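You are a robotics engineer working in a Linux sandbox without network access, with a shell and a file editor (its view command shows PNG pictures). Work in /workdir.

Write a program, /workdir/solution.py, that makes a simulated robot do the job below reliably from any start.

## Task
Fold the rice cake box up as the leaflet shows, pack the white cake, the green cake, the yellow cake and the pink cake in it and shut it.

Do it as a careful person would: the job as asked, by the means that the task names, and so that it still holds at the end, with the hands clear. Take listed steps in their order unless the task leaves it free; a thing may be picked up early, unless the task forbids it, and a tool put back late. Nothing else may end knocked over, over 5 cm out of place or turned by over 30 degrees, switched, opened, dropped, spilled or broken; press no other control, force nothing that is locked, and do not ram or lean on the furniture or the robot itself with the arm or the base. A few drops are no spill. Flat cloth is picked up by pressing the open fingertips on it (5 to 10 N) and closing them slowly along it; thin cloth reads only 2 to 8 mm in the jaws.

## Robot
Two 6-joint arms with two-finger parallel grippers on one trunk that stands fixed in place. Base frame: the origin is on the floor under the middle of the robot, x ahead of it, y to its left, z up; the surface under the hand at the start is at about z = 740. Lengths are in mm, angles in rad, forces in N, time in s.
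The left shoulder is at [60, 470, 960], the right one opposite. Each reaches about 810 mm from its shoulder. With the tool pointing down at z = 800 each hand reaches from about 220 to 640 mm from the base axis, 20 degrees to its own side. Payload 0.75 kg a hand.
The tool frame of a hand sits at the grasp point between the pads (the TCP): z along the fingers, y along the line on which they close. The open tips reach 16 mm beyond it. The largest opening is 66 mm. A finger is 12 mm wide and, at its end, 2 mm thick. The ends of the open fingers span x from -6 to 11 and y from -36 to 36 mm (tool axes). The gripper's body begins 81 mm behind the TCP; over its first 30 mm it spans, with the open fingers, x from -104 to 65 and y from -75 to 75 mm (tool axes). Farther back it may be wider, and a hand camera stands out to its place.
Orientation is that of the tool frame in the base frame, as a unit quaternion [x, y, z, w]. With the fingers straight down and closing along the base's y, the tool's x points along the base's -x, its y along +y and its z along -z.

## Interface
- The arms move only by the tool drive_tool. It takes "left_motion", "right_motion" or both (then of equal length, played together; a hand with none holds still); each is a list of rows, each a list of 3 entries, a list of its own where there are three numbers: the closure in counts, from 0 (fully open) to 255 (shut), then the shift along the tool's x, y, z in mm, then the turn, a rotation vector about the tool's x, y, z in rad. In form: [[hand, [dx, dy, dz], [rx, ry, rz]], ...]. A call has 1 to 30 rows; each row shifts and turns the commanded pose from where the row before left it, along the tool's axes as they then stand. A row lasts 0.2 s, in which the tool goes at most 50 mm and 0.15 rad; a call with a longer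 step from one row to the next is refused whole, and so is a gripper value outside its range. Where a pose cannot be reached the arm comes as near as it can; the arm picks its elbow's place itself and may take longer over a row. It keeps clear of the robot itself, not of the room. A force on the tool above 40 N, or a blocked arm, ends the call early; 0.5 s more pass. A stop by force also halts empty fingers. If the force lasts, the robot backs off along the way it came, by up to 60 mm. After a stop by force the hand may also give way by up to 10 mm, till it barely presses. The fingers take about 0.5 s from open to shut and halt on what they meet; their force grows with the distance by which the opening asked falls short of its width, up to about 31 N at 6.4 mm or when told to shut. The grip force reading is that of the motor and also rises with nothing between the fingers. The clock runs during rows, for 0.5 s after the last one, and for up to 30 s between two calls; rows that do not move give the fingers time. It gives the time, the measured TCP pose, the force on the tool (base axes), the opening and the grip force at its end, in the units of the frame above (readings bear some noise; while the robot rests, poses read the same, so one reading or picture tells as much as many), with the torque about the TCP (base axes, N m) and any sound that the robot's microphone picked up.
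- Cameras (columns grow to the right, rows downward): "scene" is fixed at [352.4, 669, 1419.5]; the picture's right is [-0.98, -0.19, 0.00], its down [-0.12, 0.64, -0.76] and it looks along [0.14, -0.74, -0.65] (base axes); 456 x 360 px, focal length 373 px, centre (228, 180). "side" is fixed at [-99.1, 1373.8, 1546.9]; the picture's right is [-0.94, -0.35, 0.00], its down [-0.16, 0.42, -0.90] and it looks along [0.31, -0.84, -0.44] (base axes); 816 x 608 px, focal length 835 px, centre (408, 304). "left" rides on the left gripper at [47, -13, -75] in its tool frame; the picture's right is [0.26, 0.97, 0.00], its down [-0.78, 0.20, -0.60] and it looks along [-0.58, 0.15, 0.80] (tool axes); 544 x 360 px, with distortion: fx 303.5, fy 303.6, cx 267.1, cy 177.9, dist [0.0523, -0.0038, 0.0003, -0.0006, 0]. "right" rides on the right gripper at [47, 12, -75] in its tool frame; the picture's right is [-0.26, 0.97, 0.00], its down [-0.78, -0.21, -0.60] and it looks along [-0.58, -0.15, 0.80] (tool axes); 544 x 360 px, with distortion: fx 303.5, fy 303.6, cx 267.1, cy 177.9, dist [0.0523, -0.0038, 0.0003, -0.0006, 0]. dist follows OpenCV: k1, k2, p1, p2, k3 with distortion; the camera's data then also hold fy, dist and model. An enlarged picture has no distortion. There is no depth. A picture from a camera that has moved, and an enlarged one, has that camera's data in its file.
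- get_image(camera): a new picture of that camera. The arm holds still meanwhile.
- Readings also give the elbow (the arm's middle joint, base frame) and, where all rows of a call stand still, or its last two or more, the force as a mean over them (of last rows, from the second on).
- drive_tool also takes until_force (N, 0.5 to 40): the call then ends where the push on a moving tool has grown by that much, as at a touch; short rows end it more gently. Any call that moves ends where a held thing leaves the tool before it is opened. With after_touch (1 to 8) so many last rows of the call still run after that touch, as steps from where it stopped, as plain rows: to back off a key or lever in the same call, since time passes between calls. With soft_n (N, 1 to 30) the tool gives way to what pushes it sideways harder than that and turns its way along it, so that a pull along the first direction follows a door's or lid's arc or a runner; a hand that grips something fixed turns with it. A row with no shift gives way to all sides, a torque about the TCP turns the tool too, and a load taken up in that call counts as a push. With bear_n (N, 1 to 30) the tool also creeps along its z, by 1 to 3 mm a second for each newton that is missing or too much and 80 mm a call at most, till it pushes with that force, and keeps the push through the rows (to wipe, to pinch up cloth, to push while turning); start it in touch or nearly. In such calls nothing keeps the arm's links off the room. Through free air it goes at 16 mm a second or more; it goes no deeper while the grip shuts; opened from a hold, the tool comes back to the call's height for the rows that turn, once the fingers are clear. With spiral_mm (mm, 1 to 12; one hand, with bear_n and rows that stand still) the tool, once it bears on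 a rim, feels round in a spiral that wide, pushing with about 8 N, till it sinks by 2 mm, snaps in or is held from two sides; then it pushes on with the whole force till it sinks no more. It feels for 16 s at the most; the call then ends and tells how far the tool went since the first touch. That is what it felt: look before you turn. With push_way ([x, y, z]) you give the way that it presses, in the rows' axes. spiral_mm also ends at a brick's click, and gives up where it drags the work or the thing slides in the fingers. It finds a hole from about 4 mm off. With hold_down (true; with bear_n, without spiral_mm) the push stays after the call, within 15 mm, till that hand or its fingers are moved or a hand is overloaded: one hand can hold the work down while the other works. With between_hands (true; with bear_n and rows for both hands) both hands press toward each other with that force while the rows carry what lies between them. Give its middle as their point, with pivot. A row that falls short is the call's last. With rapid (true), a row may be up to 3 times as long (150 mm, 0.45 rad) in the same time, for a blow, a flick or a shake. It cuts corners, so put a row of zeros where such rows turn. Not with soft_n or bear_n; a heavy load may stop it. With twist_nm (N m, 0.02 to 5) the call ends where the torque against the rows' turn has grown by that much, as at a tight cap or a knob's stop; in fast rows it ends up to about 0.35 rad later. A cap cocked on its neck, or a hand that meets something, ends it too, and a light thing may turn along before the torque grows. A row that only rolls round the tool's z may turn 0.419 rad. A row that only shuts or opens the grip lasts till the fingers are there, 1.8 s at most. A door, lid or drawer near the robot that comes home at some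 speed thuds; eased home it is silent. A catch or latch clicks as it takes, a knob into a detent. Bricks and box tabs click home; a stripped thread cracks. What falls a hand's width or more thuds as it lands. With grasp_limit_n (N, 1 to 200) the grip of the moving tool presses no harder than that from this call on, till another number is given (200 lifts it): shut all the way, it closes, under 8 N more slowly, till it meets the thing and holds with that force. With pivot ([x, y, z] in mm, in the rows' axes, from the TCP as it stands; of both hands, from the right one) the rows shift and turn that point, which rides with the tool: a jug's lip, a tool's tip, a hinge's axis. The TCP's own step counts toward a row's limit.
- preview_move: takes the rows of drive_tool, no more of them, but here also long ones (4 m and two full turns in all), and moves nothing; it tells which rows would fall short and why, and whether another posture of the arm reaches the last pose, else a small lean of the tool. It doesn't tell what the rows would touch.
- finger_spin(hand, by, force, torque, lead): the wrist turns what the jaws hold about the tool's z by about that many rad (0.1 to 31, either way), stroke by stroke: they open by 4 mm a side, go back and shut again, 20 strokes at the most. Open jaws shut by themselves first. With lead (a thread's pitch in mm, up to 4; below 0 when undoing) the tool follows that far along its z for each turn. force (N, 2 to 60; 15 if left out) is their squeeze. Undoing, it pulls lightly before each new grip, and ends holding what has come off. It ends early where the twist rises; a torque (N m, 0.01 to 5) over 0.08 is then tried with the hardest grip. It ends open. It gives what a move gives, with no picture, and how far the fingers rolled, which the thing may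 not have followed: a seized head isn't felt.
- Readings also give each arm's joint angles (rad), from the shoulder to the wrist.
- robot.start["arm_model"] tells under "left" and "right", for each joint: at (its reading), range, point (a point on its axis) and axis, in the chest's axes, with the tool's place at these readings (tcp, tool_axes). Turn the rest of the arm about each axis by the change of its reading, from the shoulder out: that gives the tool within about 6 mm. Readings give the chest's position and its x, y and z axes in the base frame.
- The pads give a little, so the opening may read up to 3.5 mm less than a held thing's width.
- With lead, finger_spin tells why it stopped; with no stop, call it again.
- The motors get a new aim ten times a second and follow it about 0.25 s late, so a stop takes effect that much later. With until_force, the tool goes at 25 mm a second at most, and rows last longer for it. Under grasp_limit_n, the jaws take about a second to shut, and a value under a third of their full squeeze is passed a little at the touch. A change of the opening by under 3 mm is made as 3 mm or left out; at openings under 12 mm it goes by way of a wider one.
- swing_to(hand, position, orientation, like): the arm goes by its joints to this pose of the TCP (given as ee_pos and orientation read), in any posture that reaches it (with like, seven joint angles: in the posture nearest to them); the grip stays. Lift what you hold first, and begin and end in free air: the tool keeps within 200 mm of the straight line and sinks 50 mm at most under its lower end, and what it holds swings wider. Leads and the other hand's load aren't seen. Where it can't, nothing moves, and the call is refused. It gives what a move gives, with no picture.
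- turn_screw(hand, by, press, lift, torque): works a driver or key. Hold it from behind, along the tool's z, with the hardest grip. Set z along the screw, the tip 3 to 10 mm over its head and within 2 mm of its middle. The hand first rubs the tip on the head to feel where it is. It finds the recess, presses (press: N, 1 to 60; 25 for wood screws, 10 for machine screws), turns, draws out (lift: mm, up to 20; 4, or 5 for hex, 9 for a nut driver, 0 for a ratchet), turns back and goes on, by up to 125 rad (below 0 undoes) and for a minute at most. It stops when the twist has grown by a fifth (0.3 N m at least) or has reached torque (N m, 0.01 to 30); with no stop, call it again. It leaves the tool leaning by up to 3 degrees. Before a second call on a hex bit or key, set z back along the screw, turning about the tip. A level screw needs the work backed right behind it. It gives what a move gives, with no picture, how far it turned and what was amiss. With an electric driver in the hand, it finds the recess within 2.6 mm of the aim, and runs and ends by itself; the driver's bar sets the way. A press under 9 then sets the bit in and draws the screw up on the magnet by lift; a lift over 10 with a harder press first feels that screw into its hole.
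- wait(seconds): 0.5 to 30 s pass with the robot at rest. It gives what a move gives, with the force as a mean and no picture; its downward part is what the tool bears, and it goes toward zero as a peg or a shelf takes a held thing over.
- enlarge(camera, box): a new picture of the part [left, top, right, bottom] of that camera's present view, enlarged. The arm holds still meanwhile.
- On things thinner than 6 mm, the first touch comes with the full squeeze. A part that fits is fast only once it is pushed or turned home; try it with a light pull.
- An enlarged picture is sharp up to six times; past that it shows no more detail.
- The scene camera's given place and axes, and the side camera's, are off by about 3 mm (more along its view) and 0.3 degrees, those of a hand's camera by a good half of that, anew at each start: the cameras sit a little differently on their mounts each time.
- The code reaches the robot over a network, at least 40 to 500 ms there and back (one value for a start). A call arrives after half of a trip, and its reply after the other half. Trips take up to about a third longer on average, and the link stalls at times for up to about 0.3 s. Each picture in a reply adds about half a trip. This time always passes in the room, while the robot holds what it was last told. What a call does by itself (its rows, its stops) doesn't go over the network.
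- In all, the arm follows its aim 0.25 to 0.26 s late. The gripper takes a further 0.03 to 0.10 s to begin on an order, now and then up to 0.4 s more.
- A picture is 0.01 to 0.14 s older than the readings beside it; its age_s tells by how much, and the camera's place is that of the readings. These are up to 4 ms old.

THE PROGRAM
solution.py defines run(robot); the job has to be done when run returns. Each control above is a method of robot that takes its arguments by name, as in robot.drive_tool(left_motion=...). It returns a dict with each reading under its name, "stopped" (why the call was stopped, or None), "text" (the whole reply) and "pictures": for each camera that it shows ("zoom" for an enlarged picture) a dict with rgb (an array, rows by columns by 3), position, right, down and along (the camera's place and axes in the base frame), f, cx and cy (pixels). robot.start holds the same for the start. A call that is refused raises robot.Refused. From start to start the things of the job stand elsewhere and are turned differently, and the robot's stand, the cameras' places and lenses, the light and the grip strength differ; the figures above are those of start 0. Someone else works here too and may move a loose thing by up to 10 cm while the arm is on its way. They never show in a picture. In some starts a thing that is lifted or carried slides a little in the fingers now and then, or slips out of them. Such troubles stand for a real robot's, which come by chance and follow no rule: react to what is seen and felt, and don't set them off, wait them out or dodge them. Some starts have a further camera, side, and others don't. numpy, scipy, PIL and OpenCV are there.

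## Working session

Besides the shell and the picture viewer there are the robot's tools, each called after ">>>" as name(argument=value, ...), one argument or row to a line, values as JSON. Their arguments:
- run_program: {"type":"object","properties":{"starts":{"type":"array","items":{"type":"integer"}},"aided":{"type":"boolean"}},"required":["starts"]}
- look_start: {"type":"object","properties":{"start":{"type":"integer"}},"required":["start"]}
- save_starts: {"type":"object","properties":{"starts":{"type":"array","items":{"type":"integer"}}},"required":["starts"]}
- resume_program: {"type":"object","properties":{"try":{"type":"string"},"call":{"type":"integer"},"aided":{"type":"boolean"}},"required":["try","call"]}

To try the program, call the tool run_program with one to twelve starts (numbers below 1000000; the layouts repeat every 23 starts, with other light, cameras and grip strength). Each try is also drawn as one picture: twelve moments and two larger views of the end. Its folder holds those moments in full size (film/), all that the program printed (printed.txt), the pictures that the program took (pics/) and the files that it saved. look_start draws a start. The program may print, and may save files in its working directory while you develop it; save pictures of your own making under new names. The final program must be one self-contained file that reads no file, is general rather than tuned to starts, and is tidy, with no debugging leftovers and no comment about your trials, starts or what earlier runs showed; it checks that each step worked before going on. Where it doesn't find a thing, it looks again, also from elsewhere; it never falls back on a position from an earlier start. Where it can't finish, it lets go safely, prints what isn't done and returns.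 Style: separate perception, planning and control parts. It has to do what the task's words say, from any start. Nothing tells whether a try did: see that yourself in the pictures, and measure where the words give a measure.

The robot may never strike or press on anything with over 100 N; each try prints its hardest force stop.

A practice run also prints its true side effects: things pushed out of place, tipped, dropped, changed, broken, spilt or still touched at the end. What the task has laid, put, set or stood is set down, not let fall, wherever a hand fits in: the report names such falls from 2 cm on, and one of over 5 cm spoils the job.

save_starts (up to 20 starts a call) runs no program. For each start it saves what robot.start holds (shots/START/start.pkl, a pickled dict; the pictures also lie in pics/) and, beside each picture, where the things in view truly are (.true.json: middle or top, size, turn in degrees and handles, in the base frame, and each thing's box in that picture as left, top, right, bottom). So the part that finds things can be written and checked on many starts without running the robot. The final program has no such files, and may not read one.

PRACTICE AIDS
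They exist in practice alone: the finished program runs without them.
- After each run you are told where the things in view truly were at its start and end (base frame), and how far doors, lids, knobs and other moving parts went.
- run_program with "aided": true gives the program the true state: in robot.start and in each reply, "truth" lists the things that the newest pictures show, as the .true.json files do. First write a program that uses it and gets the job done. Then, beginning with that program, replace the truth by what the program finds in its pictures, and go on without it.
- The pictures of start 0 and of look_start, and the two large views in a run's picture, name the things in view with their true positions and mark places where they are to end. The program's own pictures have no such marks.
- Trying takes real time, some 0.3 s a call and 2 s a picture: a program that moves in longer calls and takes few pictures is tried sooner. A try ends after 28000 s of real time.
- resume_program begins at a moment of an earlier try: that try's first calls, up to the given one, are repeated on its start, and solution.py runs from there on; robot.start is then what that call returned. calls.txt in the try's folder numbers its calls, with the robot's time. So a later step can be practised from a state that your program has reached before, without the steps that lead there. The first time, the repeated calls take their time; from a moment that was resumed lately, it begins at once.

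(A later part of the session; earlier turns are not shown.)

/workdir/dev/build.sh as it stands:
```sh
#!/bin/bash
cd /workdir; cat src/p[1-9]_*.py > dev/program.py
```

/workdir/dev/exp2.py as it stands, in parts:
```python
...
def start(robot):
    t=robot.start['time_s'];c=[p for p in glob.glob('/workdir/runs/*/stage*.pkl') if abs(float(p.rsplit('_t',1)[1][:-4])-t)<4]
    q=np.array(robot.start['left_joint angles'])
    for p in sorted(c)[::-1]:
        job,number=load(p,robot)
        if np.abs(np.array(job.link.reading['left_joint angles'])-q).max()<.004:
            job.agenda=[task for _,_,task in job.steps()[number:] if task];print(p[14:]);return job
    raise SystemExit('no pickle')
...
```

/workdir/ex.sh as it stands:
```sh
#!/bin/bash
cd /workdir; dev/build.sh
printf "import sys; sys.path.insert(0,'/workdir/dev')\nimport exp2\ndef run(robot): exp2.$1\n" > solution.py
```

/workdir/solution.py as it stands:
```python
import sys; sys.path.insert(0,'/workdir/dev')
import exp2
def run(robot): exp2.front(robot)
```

>>> resume_program(
  try="072_start39",
  call=421,
  aided=true,
)

```text
start 39: the program crashed; ended at 657 s after 0 calls; force stops 0; side effects: none; picture: runs/079_start39/film.png
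truly, at the start (base frame, mm): rice cake box middle [370.0, 297.0, 741.0], turned -77.0 degrees; white cake middle [567.0, 4.0, 767.0], turned 169.0 degrees; rice cake box inside top [371.0, 297.0, 743.0], turned -77.0 degrees; green cake middle [472.0, 18.0, 767.0], turned 177.0 degrees; yellow cake middle [552.0, -91.0, 767.0], turned 165.0 degrees; pink cake middle [457.0, -77.0, 767.0], turned 173.0 degrees; rice cake box back wall middle [474.0, 320.0, 741.0], turned to -0.0 degrees (shut 90.0, open 0.0); rice cake box right side middle [394.0, 188.0, 741.0], turned to 0.0 degrees (shut 90.0, open 0.0); rice cake box right back ear middle [497.0, 211.0, 741.0], turned to 0.0 degrees (shut 90.0, open 0.0); rice cake box left side middle [346.0, 405.0, 741.0], turned to 0.0 degrees (shut 90.0, open 0.0); rice cake box front wall middle [266.0, 274.0, 741.0], turned to -0.0 degrees (shut 90.0, open 0.0); rice cake box left back ear middle [449.0, 428.0, 741.0], turned to 0.0 degrees (shut 90.0, open 0.0); rice cake box wall top middle [239.0, 268.0, 741.0], turned to -0.0 degrees (shut 90.0, open 0.0); rice cake box right front ear middle [289.0, 165.0, 741.0], turned to -0.0 degrees (shut 90.0, open 0.0); rice cake box lid middle [572.0, 342.0, 741.0], turned to 0.0 degrees (shut 90.0, open 0.0); rice cake box left front ear middle [241.0, 382.0, 741.0], turned to -0.0 degrees (shut 90.0, open 0.0)
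truly, at the end (base frame, mm): rice cake box middle [357.0, 331.0, 742.0], turned -72.0 degrees; white cake middle [567.0, 4.0, 767.0], turned 169.0 degrees; rice cake box inside top [359.0, 332.0, 743.0], turned -72.0 degrees; green cake middle [472.0, 18.0, 767.0], turned 177.0 degrees; yellow cake middle [552.0, -91.0, 767.0], turned 165.0 degrees; pink cake middle [457.0, -77.0, 767.0], turned 173.0 degrees; rice cake box right back ear middle [456.0, 296.0, 771.0], turned to 80.2 degrees (shut 90.0, open 0.0); rice cake box right side middle [386.0, 244.0, 766.0], turned to 78.4 degrees (shut 90.0, open 0.0); rice cake box back wall middle [458.0, 365.0, 742.0], turned to -0.1 degrees (shut 90.0, open 0.0); rice cake box left back ear middle [416.0, 415.0, 768.0], turned to 81.8 degrees (shut 90.0, open 0.0); rice cake box right lid wing middle [589.0, 302.0, 742.0], turned to 0.3 degrees (shut 90.0, open 0.0); rice cake box right front ear middle [301.0, 246.0, 771.0], turned to 85.9 degrees (shut 90.0, open 0.0); rice cake box lid middle [554.0, 397.0, 741.0], turned to 0.1 degrees (shut 90.0, open 0.0); rice cake box left side middle [329.0, 415.0, 766.0], turned to 86.5 degrees (shut 90.0, open 0.0); rice cake box left front ear middle [262.0, 362.0, 768.0], turned to 85.0 degrees (shut 90.0, open 0.0); rice cake box front wall middle [256.0, 298.0, 742.0], turned to 0.7 degrees (shut 90.0, open 0.0)
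truly, parts that move: rice cake box back wall turns from 90 (shut) to 0 (open) degrees: -0 at the start, -6.8 to 1.1 on the way, -0.1 at the end; rice cake box right side turns from 90 (shut) to 0 (open) degrees: 0 at the start, 0 to 141.3 on the way, 78.4 at the end; rice cake box right back ear turns from 90 (shut) to 0 (open) degrees: 0 at the start, -10 to 154.4 on the way, 80.2 at the end; rice cake box left side turns from 90 (shut) to 0 (open) degrees: 0 at the start, 0 to 88.1 on the way, 86.5 at the end; rice cake box front wall turns from 90 (shut) to 0 (open) degrees: -0 at the start, -0 to 1.6 on the way, 0.7 at the end; rice cake box left back ear turns from 90 (shut) to 0 (open) degrees: 0 at the start, -4.6 to 157.5 on the way, 81.8 at the end; rice cake box wall top turns from 90 (shut) to 0 (open) degrees: -0 at the start, -0 to 0.5 on the way, 0 at the end; rice cake box right front ear turns from 90 (shut) to 0 (open) degrees: -0 at the start, -9.4 to 161 on the way, 85.9 at the end
no pickle
```

```bash
cd /workdir; cut -c1-150 runs/$(ls runs | tail -1)/log.txt | sed 's/\.0//g'
```

```text
cut: runs/079_start39/log.txt: No such file or directory
```

```bash
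cd /workdir; sed -i 's/max()<.004:/max()<.06:/' dev/exp2.py; ./ex.sh "front(robot)"
```

```text
(no output)
```

>>> resume_program(
  try="072_start39",
  call=421,
  aided=true,
)

```text
start 39: the program ran to its end; ended at 757 s after 119 calls; force stops 0; side effects: cake box left side is still touched; picture: runs/080_start39/film.png
truly, at the start (base frame, mm): rice cake box middle [370.0, 297.0, 741.0], turned -77.0 degrees; white cake middle [567.0, 4.0, 767.0], turned 169.0 degrees; rice cake box inside top [371.0, 297.0, 743.0], turned -77.0 degrees; green cake middle [472.0, 18.0, 767.0], turned 177.0 degrees; yellow cake middle [552.0, -91.0, 767.0], turned 165.0 degrees; pink cake middle [457.0, -77.0, 767.0], turned 173.0 degrees; rice cake box back wall middle [474.0, 320.0, 741.0], turned to -0.0 degrees (shut 90.0, open 0.0); rice cake box right side middle [394.0, 188.0, 741.0], turned to 0.0 degrees (shut 90.0, open 0.0); rice cake box right back ear middle [497.0, 211.0, 741.0], turned to 0.0 degrees (shut 90.0, open 0.0); rice cake box left side middle [346.0, 405.0, 741.0], turned to 0.0 degrees (shut 90.0, open 0.0); rice cake box front wall middle [266.0, 274.0, 741.0], turned to -0.0 degrees (shut 90.0, open 0.0); rice cake box left back ear middle [449.0, 428.0, 741.0], turned to 0.0 degrees (shut 90.0, open 0.0); rice cake box wall top middle [239.0, 268.0, 741.0], turned to -0.0 degrees (shut 90.0, open 0.0); rice cake box right front ear middle [289.0, 165.0, 741.0], turned to -0.0 degrees (shut 90.0, open 0.0); rice cake box lid middle [572.0, 342.0, 741.0], turned to 0.0 degrees (shut 90.0, open 0.0); rice cake box left front ear middle [241.0, 382.0, 741.0], turned to -0.0 degrees (shut 90.0, open 0.0)
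truly, at the end (base frame, mm): rice cake box middle [336.0, 170.0, 742.0], turned -47.0 degrees; white cake middle [567.0, 4.0, 767.0], turned 169.0 degrees; rice cake box inside top [337.0, 171.0, 743.0], turned -47.0 degrees; green cake middle [472.0, 18.0, 767.0], turned 177.0 degrees; yellow cake middle [552.0, -91.0, 767.0], turned 165.0 degrees; pink cake middle [457.0, -77.0, 767.0], turned 173.0 degrees; rice cake box left side middle [278.0, 234.0, 767.0], turned to 90.6 degrees (shut 90.0, open 0.0); rice cake box right front ear middle [318.0, 75.0, 767.0], turned to 89.7 degrees (shut 90.0, open 0.0); rice cake box left back ear middle [357.0, 269.0, 766.0], turned to 81.5 degrees (shut 90.0, open 0.0); rice cake box wall top middle [278.0, 117.0, 792.0], turned to 77.0 degrees (shut 90.0, open 0.0); rice cake box left front ear middle [240.0, 159.0, 766.0], turned to 89.6 degrees (shut 90.0, open 0.0); rice cake box right side middle [395.0, 106.0, 766.0], turned to 88.5 degrees (shut 90.0, open 0.0); rice cake box inner wall middle [281.0, 119.0, 768.0], turned to 101.9 degrees (shut 90.0, open 0.0); rice cake box front wall middle [276.0, 115.0, 766.0], turned to 89.6 degrees (shut 90.0, open 0.0); rice cake box back wall middle [414.0, 242.0, 742.0], turned to -0.2 degrees (shut 90.0, open 0.0); rice cake box right back ear middle [438.0, 183.0, 767.0], turned to 79.4 degrees (shut 90.0, open 0.0)
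truly, parts that move: rice cake box back wall turns from 90 (shut) to 0 (open) degrees: -0 at the start, -1.6 to 5.5 on the way, -0.2 at the end; rice cake box right side turns from 90 (shut) to 0 (open) degrees: 0 at the start, 0 to 92.1 on the way, 88.5 at the end; rice cake box right back ear turns from 90 (shut) to 0 (open) degrees: 0 at the start, 0 to 80.2 on the way, 79.4 at the end; rice cake box left side turns from 90 (shut) to 0 (open) degrees: 0 at the start, 0 to 92.1 on the way, 90.6 at the end; rice cake box front wall turns from 90 (shut) to 0 (open) degrees: -0 at the start, -6.7 to 90.5 on the way, 89.6 at the end; rice cake box left back ear turns from 90 (shut) to 0 (open) degrees: 0 at the start, 0 to 81.8 on the way, 81.5 at the end; rice cake box wall top turns from 90 (shut) to 0 (open) degrees: -0 at the start, -1.7 to 97.1 on the way, 77 at the end; rice cake box right front ear turns from 90 (shut) to 0 (open) degrees: -0 at the start, -0 to 110.4 on the way, 89.7 at the end
072_start39/stage11_c421_t656.4.pkl
```

```bash
cd /workdir; cut -c1-150 runs/$(ls runs | tail -1)/log.txt | sed 's/\.0//g'
```

```text
421 route [359 331 18.5] -> [331 163 43] 13 1s
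421 reach Slide m=22 l+1+1
424 look lr 343/402 [359 331 18.5] err[2 -0 0] sL=88(86) feL=85(85) beL=83(82) sR=79(78) feR=86(86) beR=80(80)
427 gripped l A/B [3.3 87 26.7] [3.3 89 26.7] gap 1.8 F [0.8 -0.1 5.2] q [10, 12, 137, 2, 31, 28] 33
433 look lr 324/393 [338 166 42] err[2 -0 -0]
433 reach FrontRoll m=16 l+1+1 r+1+1
436 look lr 328/400 [338 166 42] err[2 -0 -0]
439 gripped l A/B [6.5 88 25.1] [6.5 90 25] gap 1.8 F [0.2 -1.4 0.5] q [47, 18, 128, -2, 33, 92] 33.3
444 look rSC 144/320 [341 163 42] err[2 -0 0] tilt1
446  t8 F=-6 T=-2 I=-1 sR=78 feR=86 feL=85 [-194 70] [-129 82] [-4 2]
451  t6 F=-5 T=0 I=-0 sR=78 feR=86 feL=85 [-187 8] [-122 19] [-12 3]
453  t3 F=7 T=4 I=4 sR=78 feR=86 feL=85 [-185 11] [-120 21] [-9 -0]
456  t2 F=9 T=8 I=7 sR=78 feR=86 feL=85 [-182 22] [-117 33] [3 -2]
458  t2 F=9 T=10 I=9 sR=78 feR=86 feL=85 [-180 27] [-119 40] [2 -6]
460  t2 F=4 T=16 I=15 sR=78 feR=86 feL=85 [-177 31] [-123 46] [0 -7]
462  t3 F=-2 T=20 I=25 sR=78 feR=86 feL=85 [-173 35] [-127 50] [-4 -6]
464  t0 F=30 T=26 I=34 sR=78 feR=86 feL=86 [-131 71] [-88 90] [-11 2]
466  t0 F=40 T=30 I=36 sR=78 feR=86 feL=87 [-112 78] [-70 97] [-11 3]
468  t0 F=48 T=37 I=39 sR=78 feR=86 feL=88 [-96 79] [-54 97] [-12 3]
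470  t0 F=53 T=52 I=40 sR=78 feR=86 feL=88 [-80 72] [-38 91] [-12 4]
472  t0 F=60 T=63 I=40 sR=78 feR=92 feL=88 [-67 65] [-25 84] [-11 6]
476  t0 F=53 T=64 I=32 sR=80 feR=86 feL=88 [-75 70] [-33 89] [10 -1]
478  t0 F=37 T=44 I=24 sR=80 feR=86 feL=86 [-116 71] [-73 89] [8 -2]
480  t0 F=35 T=37 I=21 sR=80 feR=86 feL=86 [-147 83] [-105 102] [7 -3]
483 curled t0 F=35 T=37 I=21 sR=80 feR=86 feL=86 [-150 115] [-108 133] [4 -3]
485  t0 F=35 T=37 I=21 sR=80 feR=86 feL=86 [-191 77] [-145 96] [2 3]
488  t0 F=39 T=46 I=23 sR=80 feR=86 feL=87 [-164 55] [-115 75] [-7 3]
490  t0 F=58 T=50 I=25 sR=80 feR=86 feL=88 [-141 53] [-87 77] [-9 2]
492  t0 F=71 T=54 I=26 sR=80 feR=86 feL=89 [-117 51] [-63 76] [-9 1]
494  t0 F=86 T=56 I=28 sR=81 feR=100 feL=89 [-95 41] [-39 67] [-9 4]
497  t0 F=90 T=84 I=38 sR=89 feR=94 feL=90 [-87 22] [-39 34] [-10 4]
500  t0 F=89 T=97 I=56 sR=90 feR=90 feL=90 [-84 14] [-52 14] [-12 6]
501 STOP stopped in row 2 (right hand): the held thing left the tool; the commanded pose is now the measured one [[1, -1, 0], [0, 2, 0]]
503  t0 F=89 T=95 I=64 sR=90 feR=90 feL=90 [-83 10] [-58 10] [12 -0]
507  t0 F=90 T=71 I=109 sR=88 feR=90 feL=90 [-83 11] [-74 12] [13 -2]
510  t0 F=90 T=76 I=104 sR=89 feR=90 feL=90 [-83 10] [-75 10] [-15 1]
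515 tucked t0 F=90 T=77 I=102 sR=88 feR=90 feL=90 [-94 79] [-54 77] [-1 -3]
```

```bash
cd /workdir; ls; wc -l src/*.py; cat src/p1_model.py
```

```text
dev
e.sh
ex.sh
pics
runs
shots
solution.py
src
src_ctx10
src_ctx9
start0
stub.sh
t
   324 src/p1_model.py
   480 src/p2_perception.py
   557 src/p3_planning.py
   280 src/p4_control.py
   527 src/p5_job.py
  2168 total
"""Folds the rice cake box, packs the four cakes into it and shuts the lid.

Lengths are in mm, forces in N and angles in degrees, except joint angles, which are in rad.
The box frame has u towards the lid, v to the left of that and z up from the table.

Parts: models of the box and the arms, perception, planning, control, and the job itself.
"""
import itertools
import re
from collections import namedtuple
from contextlib import suppress
from functools import partial

import cv2
import numpy as np
from scipy import ndimage
from scipy.spatial import cKDTree
from scipy.spatial.transform import Rotation

TABLE = 740.0
HANDS = ("left", "right")
CAKES = ("white", "green", "yellow", "pink")
CAKE_SIZE = (49.0, 49.0, 30.0)
BOARD_THICKNESS = 12.0


class Failure(Exception):
    """A step that cannot be done."""


# ======================================================================================
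# Geometry
# ======================================================================================

U, V, UP = np.eye(3)


def vec(*x):
    return np.array(x, float)


def unit(v):
    return v / (np.linalg.norm(v, axis=-1, keepdims=True) + 1e-12)


def dot(a, b):
    return np.sum(a * b, axis=-1)


def sind(a):
    return np.sin(np.radians(a))


def cosd(a):
    return np.cos(np.radians(a))


def rotation(rotvec):
    return cv2.Rodrigues(np.asarray(rotvec, float))[0]


def rotvec_of(R):
    return Rotation.from_matrix(R).as_rotvec()


def turn(axis, degrees):
    return rotation(axis * np.radians(degrees))


def axes(z, y):
    """The rotation with this z axis and a y axis as near to y as may be."""
    z = unit(z)
    y = unit(y - z * (y @ z))
    return np.column_stack([np.cross(y, z), y, z])


def frame(R, origin):
    T = np.eye(4)
    T[:3, :3], T[:3, 3] = R, origin
    return T


def inverse(T):
    return frame(T[:3, :3].T, -T[:3, :3].T @ T[:3, 3])


def apply(T, points):
    return np.asarray(points, float) @ T[:3, :3].T + T[:3, 3]


def apply_each(frames, points):
    return np.einsum("nij,nj->ni", frames[:, :3, :3], points) + frames[:, :3, 3]


def about(R, centre):
    return frame(R, centre - R @ centre)


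def nudge(x):
    """The motion given by a shift and a rotation vector."""
    return frame(rotation(x[3:]), x[:3])


def twists(R, centre):
    """Twists of unit shifts along, and unit turns about, the axes R through centre."""
    return np.block([[R.T, np.zeros((3, 3))], [np.cross(centre, R.T), R.T]])


def on_table(x, y, heading):
    """The frame, or an array of frames, of a thing that lies on the table."""
    T = np.zeros(np.shape(x) + (4, 4))
    T[..., 0, 0] = T[..., 1, 1] = cosd(heading)
    T[..., 1, 0], T[..., 0, 1] = sind(heading), -sind(heading)
    T[..., 0, 3], T[..., 1, 3], T[..., 2, 3] = x, y, TABLE
    T[..., 2, 2] = T[..., 3, 3] = 1
    return T


def place_of(T):
    """x, y and heading of a frame."""
    return vec(T[0, 3], T[1, 3], np.degrees(np.arctan2(T[1, 0], T[0, 0])))


# ======================================================================================
# Model of the box: rigid panels on hinges
# ======================================================================================

CARD = 3.0
Panel = namedtuple("Panel", "parent pivot axis outline creases")
Edges = namedtuple("Edges", "panel parent point along outward")
Silhouette = namedtuple("Silhouette", "panel local point along across on_table")


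def box_panels():
    panels = {}

    def add(name, parent, pivot, axis, outline, creases):
        panels[name] = Panel(parent, vec(*pivot, CARD / 2), vec(*axis, 0), np.array(outline, float), creases)

    def both_ways(half):
        return half + [(u, -v) for u, v in reversed(half)]

    add("base", None, (0, 0), (1, 0), both_ways([(-81.8, 86.5), (81.5, 86.5)]), (0, 1, 2, 3))
    add("front", "base", (-81.8, 0), (0, 1), both_ways([(-130.8, 88), (-81.8, 88)]), (1, 3))
    add("top", "front", (-130.8, 0), (0, 1), both_ways([(-137.9, 84.5), (-130.8, 84.5)]), (1, 3))
    add("inner", "top", (-137.9, 0), (0, 1), both_ways(
        [(-184.5, 29.5), (-187.5, 31.5), (-187.5, 64), (-184.5, 66), (-184.5, 81.5), (-137.9, 84.5)]), (5,))
    add("back", "base", (81.5, 0), (0, -1), both_ways([(81.5, 87), (130.7, 87)]), (1, 3))
    add("lid", "back", (130.7, 0), (0, -1), both_ways([(130.7, 82.4), (283.5, 82.4)]), (0, 1, 2, 3))
    add("flap", "lid", (283.5, 0), (0, -1), both_ways([(283.5, 77.2), (324.3, 66)]), (3,))
    side = [(-78.2, 86.5), (-78.2, 135.8), (78.2, 135.8), (78.2, 86.5)]
    front_ear = [(-78.2, 89.7), (-138.2, 89.7), (-138.2, 123.8), (-118, 134), (-78.2, 134)]
    back_ear = [(78.2, 89.7), (134.5, 89.7), (134.5, 124), (114.7, 134), (78.2, 134)]
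    wing = [(137.3, 82), (139, 90), (144, 98.5), (153, 106.5), (166, 115), (182, 123.6), (260.5, 123.6), (276.5, 82)]
    for sign, word in ((1, "left"), (-1, "right")):
        mirror, wall = vec(1, sign), word + " side"
        add(wall, "base", (0, sign * 86.5), (sign, 0), side * mirror, (0, 2, 3))
        add(word + " front ear", wall, (-78.2, 0), (0, 1), front_ear * mirror, (4,))
        add(word + " back ear", wall, (78.2, 0), (0, -1), back_ear * mirror, (4,))
        add(word + " wing", "lid", (0, sign * 82), (sign, 0), wing * mirror, (7,))
    return panels


PANELS = box_panels()
NAMES = list(PANELS)
HINGES = NAMES[1:]


def edge_samples(spacing=5.0):
    """Points along the cut edges (parent -1) and along each panel's own crease."""
    rows = []
    for index, panel in enumerate(PANELS.values()):
        starts, ends = panel.outline, np.roll(panel.outline, -1, axis=0)
        winding = np.sign(np.sum(starts[:, 0] * ends[:, 1] - starts[:, 1] * ends[:, 0]))
        for i, (a, b) in enumerate(zip(starts, ends)):
            length, along = np.linalg.norm(b - a), vec(*unit(b - a), 0)
            off_hinge = np.linalg.norm(np.cross(vec(*(a + b) / 2, CARD / 2) - panel.pivot, panel.axis))
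            crease = i in panel.creases
            if length < 6 or (crease and (panel.parent is None or off_hinge > 0.1)):
                continue
            count = max(1, int(length / spacing))
            for j in range(count):
                point = vec(*a, CARD / 2) + along * (1.5 + (length - 3) * (j + 0.5) / count)
                parent = NAMES.index(panel.parent) if crease else -1
                rows.append((index, parent, point, along, winding * np.cross(along, UP)))
    return Edges(*map(np.array, zip(*rows)))


def hangs_on(name, hinge):
    return name == hinge or (name != "base" and hangs_on(PANELS[name].parent, hinge))


EDGES = edge_samples()
MOVED_BY = np.array([[hangs_on(name, hinge) for hinge in HINGES] for name in NAMES], float)


def panel_frames(base, angles):
    """The frame of every panel, in the order of NAMES."""
    frames = {"base": base}
    for name in HINGES:
        panel = PANELS[name]
        frames[name] = frames[panel.parent] @ about(turn(panel.axis, angles.get(name, 0.0)), panel.pivot)
    return np.array(list(frames.values()))


def edge_points(frames):
    return apply_each(frames[EDGES.panel], EDGES.point)


def in_polygon(polygon, points):
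    a, b = polygon, np.roll(polygon, -1, axis=0)
    x, y = points[:, :1], points[:, 1:2]
    rise = np.where(np.abs(b[:, 1] - a[:, 1]) < 1e-9, 1e-9, b[:, 1] - a[:, 1])
    crossings = ((a[:, 1] > y) != (b[:, 1] > y)) & (x < a[:, 0] + (y - a[:, 1]) * (b[:, 0] - a[:, 0]) / rise)
    return crossings.sum(axis=1) % 2 == 1


def face_points(frames, spacing=10):
    """Points all over the box: along its edges and on a grid across its panels."""
    grid = np.mgrid[-190:330:spacing, -135:136:spacing, 3:4].reshape(3, -1).T
    faces = [apply(T, grid[in_polygon(panel.outline, grid)]) for T, panel in zip(frames, PANELS.values())]
    return np.vstack([edge_points(frames), *faces])


def first_hit(frames, eye, points, own):
    """Where each ray from the eye first meets a panel other than its own; 1 is at the point."""
    nearest = np.full(len(points), np.inf)
    for index, panel in enumerate(PANELS.values()):
        to_panel = inverse(frames[index])
        start = apply(to_panel, eye)
        rays = apply(to_panel, points) - start
        t = (CARD / 2 - start[2]) / np.where(np.abs(rays[:, 2]) < 1e-9, 1e-9, rays[:, 2])
        hit = (t > 0) & (own != index) & in_polygon(panel.outline, start[:2] + t[:, None] * rays[:, :2])
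        nearest[hit] = np.minimum(nearest[hit], t[hit])
    return nearest


def silhouette(eye, frames):
    """The edge samples that stand out against the table or against a panel well behind them."""
    R = frames[EDGES.panel, :3, :3]
    point = edge_points(frames)
    along, outward = (np.einsum("nij,nj->ni", R, d) for d in (EDGES.along, EDGES.outward))
    distance = np.linalg.norm(eye - point, axis=1)
    across = unit(np.cross(along, eye - point))
    across *= np.sign(dot(across, outward))[:, None]
    into_parent = np.einsum("nij,nj->ni", frames[EDGES.parent, :3, :3], EDGES.outward)
    cut = EDGES.parent < 0
    folded_away = (dot(into_parent, across) < -0.15) & (dot(outward, across) > 0.15)
    corner = R[:, :, 2] * np.sign(dot(R[:, :, 2], across))[:, None]
    shift = CARD / 2 * np.where(cut[:, None], corner, across)
    point = point + shift
    inside, beside, beyond = (first_hit(frames, eye, point + across * d, EDGES.panel) for d in (-1, 2.5, 6))
    keep = (cut | folded_away) & ((inside - 1) * distance > -5) & ((beside - 1) * distance > 8)
    local = EDGES.point + np.einsum("nji,nj->ni", R, shift)
    free = np.isinf(beside) & np.isinf(beyond)
    return Silhouette(*(a[keep] for a in (EDGES.panel, local, point, along, across, free)))


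# ======================================================================================
# Model of the arms
# ======================================================================================

JOINTS = [0, 1, 3, 4, 5, 6]
TIP = vec(0, 0, 16)
OPEN = 66.0
STAND_LOW, STAND_HIGH = vec(-400, -600, 793), vec(180, 600, 833)
HAND_BALLS = np.array([
    (0, 38, -8, 12), (0, -38, -8, 12), (3, 44, -50, 22), (3, -44, -50, 22), (3, 57, -97, 21), (3, -57, -97, 21),
    (3, 22, -97, 24), (3, -22, -97, 24), (45, 0, -76, 22), (-78, 0, -122, 30), (-6, 0, -145, 34), (0, 0, -200, 36),
], float)


def wrap(angle):
    return (angle + np.pi) % (2 * np.pi) - np.pi


class Arm:
    """Kinematics of one arm: a waist, two links and a spherical wrist."""

    def __init__(self, model, chest):
        self.limits = np.array(model["range"])[JOINTS]
        self.points = np.array(model["point"])[JOINTS] + chest
        self.axes = unit(np.array(model["axis"])[JOINTS])
        self.tool = frame(Rotation.from_matrix(np.array(model["tool_axes"]).T).as_matrix(), model["tcp"] + chest)
        self.tool, self.points, self.axes = self.chain(-np.array(model["at"])[JOINTS])
        self.shoulder, self.sense = self.points[1], np.sign(self.axes[0, 2])
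        upper = self.points[2] - self.shoulder
        self.upper, self.crank = np.linalg.norm(upper), np.arctan2(upper[0], upper[2])
        self.fore = np.linalg.norm(self.points[4] - self.points[2])
        self.hand = np.linalg.norm(self.tool[:3, 3] - self.points[4])

    def chain(self, q):
        """The tool frame, and a point on and the direction of every joint axis."""
        T, points, directions = np.eye(4), [], []
        for point, axis, angle in zip(self.points, self.axes, q):
            points.append(apply(T, point))
            directions.append(T[:3, :3] @ axis)
            T = T @ about(rotation(axis * angle), point)
        return T @ self.tool, np.array(points), np.array(directions)

    def forward(self, q):
        return self.chain(q)[0]

    def solve(self, tcp, R, bend):
        """Joint angles for any array of poses, with the wrist bent one way (+1) or the other (-1).

        Also gives the reach to spare and the middle of the forearm.
        """
        wrist = tcp - R[..., 2] * self.hand - self.shoulder
        distance = np.linalg.norm(wrist, axis=-1)
        waist = np.arctan2(wrist[..., 1], wrist[..., 0])
        line = np.arccos(wrist[..., 2] / distance)
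        excess = self.upper ** 2 - self.fore ** 2
        upper = line - np.arccos(np.clip((distance ** 2 + excess) / (2 * self.upper * distance), -1, 1))
        fore = line + np.arccos(np.clip((distance ** 2 - excess) / (2 * self.fore * distance), -1, 1))
        y = np.stack([-np.sin(waist), np.cos(waist), np.zeros_like(waist)], axis=-1)
        z = np.stack([np.cos(waist) * np.sin(fore), np.sin(waist) * np.sin(fore), np.cos(fore)], axis=-1)
        M = np.stack([np.cross(y, z), y, z], axis=-2) @ R
        roll = np.arctan2(bend * M[..., 1, 2], bend * M[..., 0, 2])
        pitch = bend * np.arccos(np.clip(M[..., 2, 2], -1, 1))
        twist = np.arctan2(bend * M[..., 2, 1], -bend * M[..., 2, 0])
        lift = upper - self.crank
        q = np.stack([self.sense * waist, lift, fore - lift, self.sense * roll, pitch, self.sense * twist], axis=-1)
        return q, self.upper + self.fore - distance, self.shoulder + wrist - z * self.fore / 3
```

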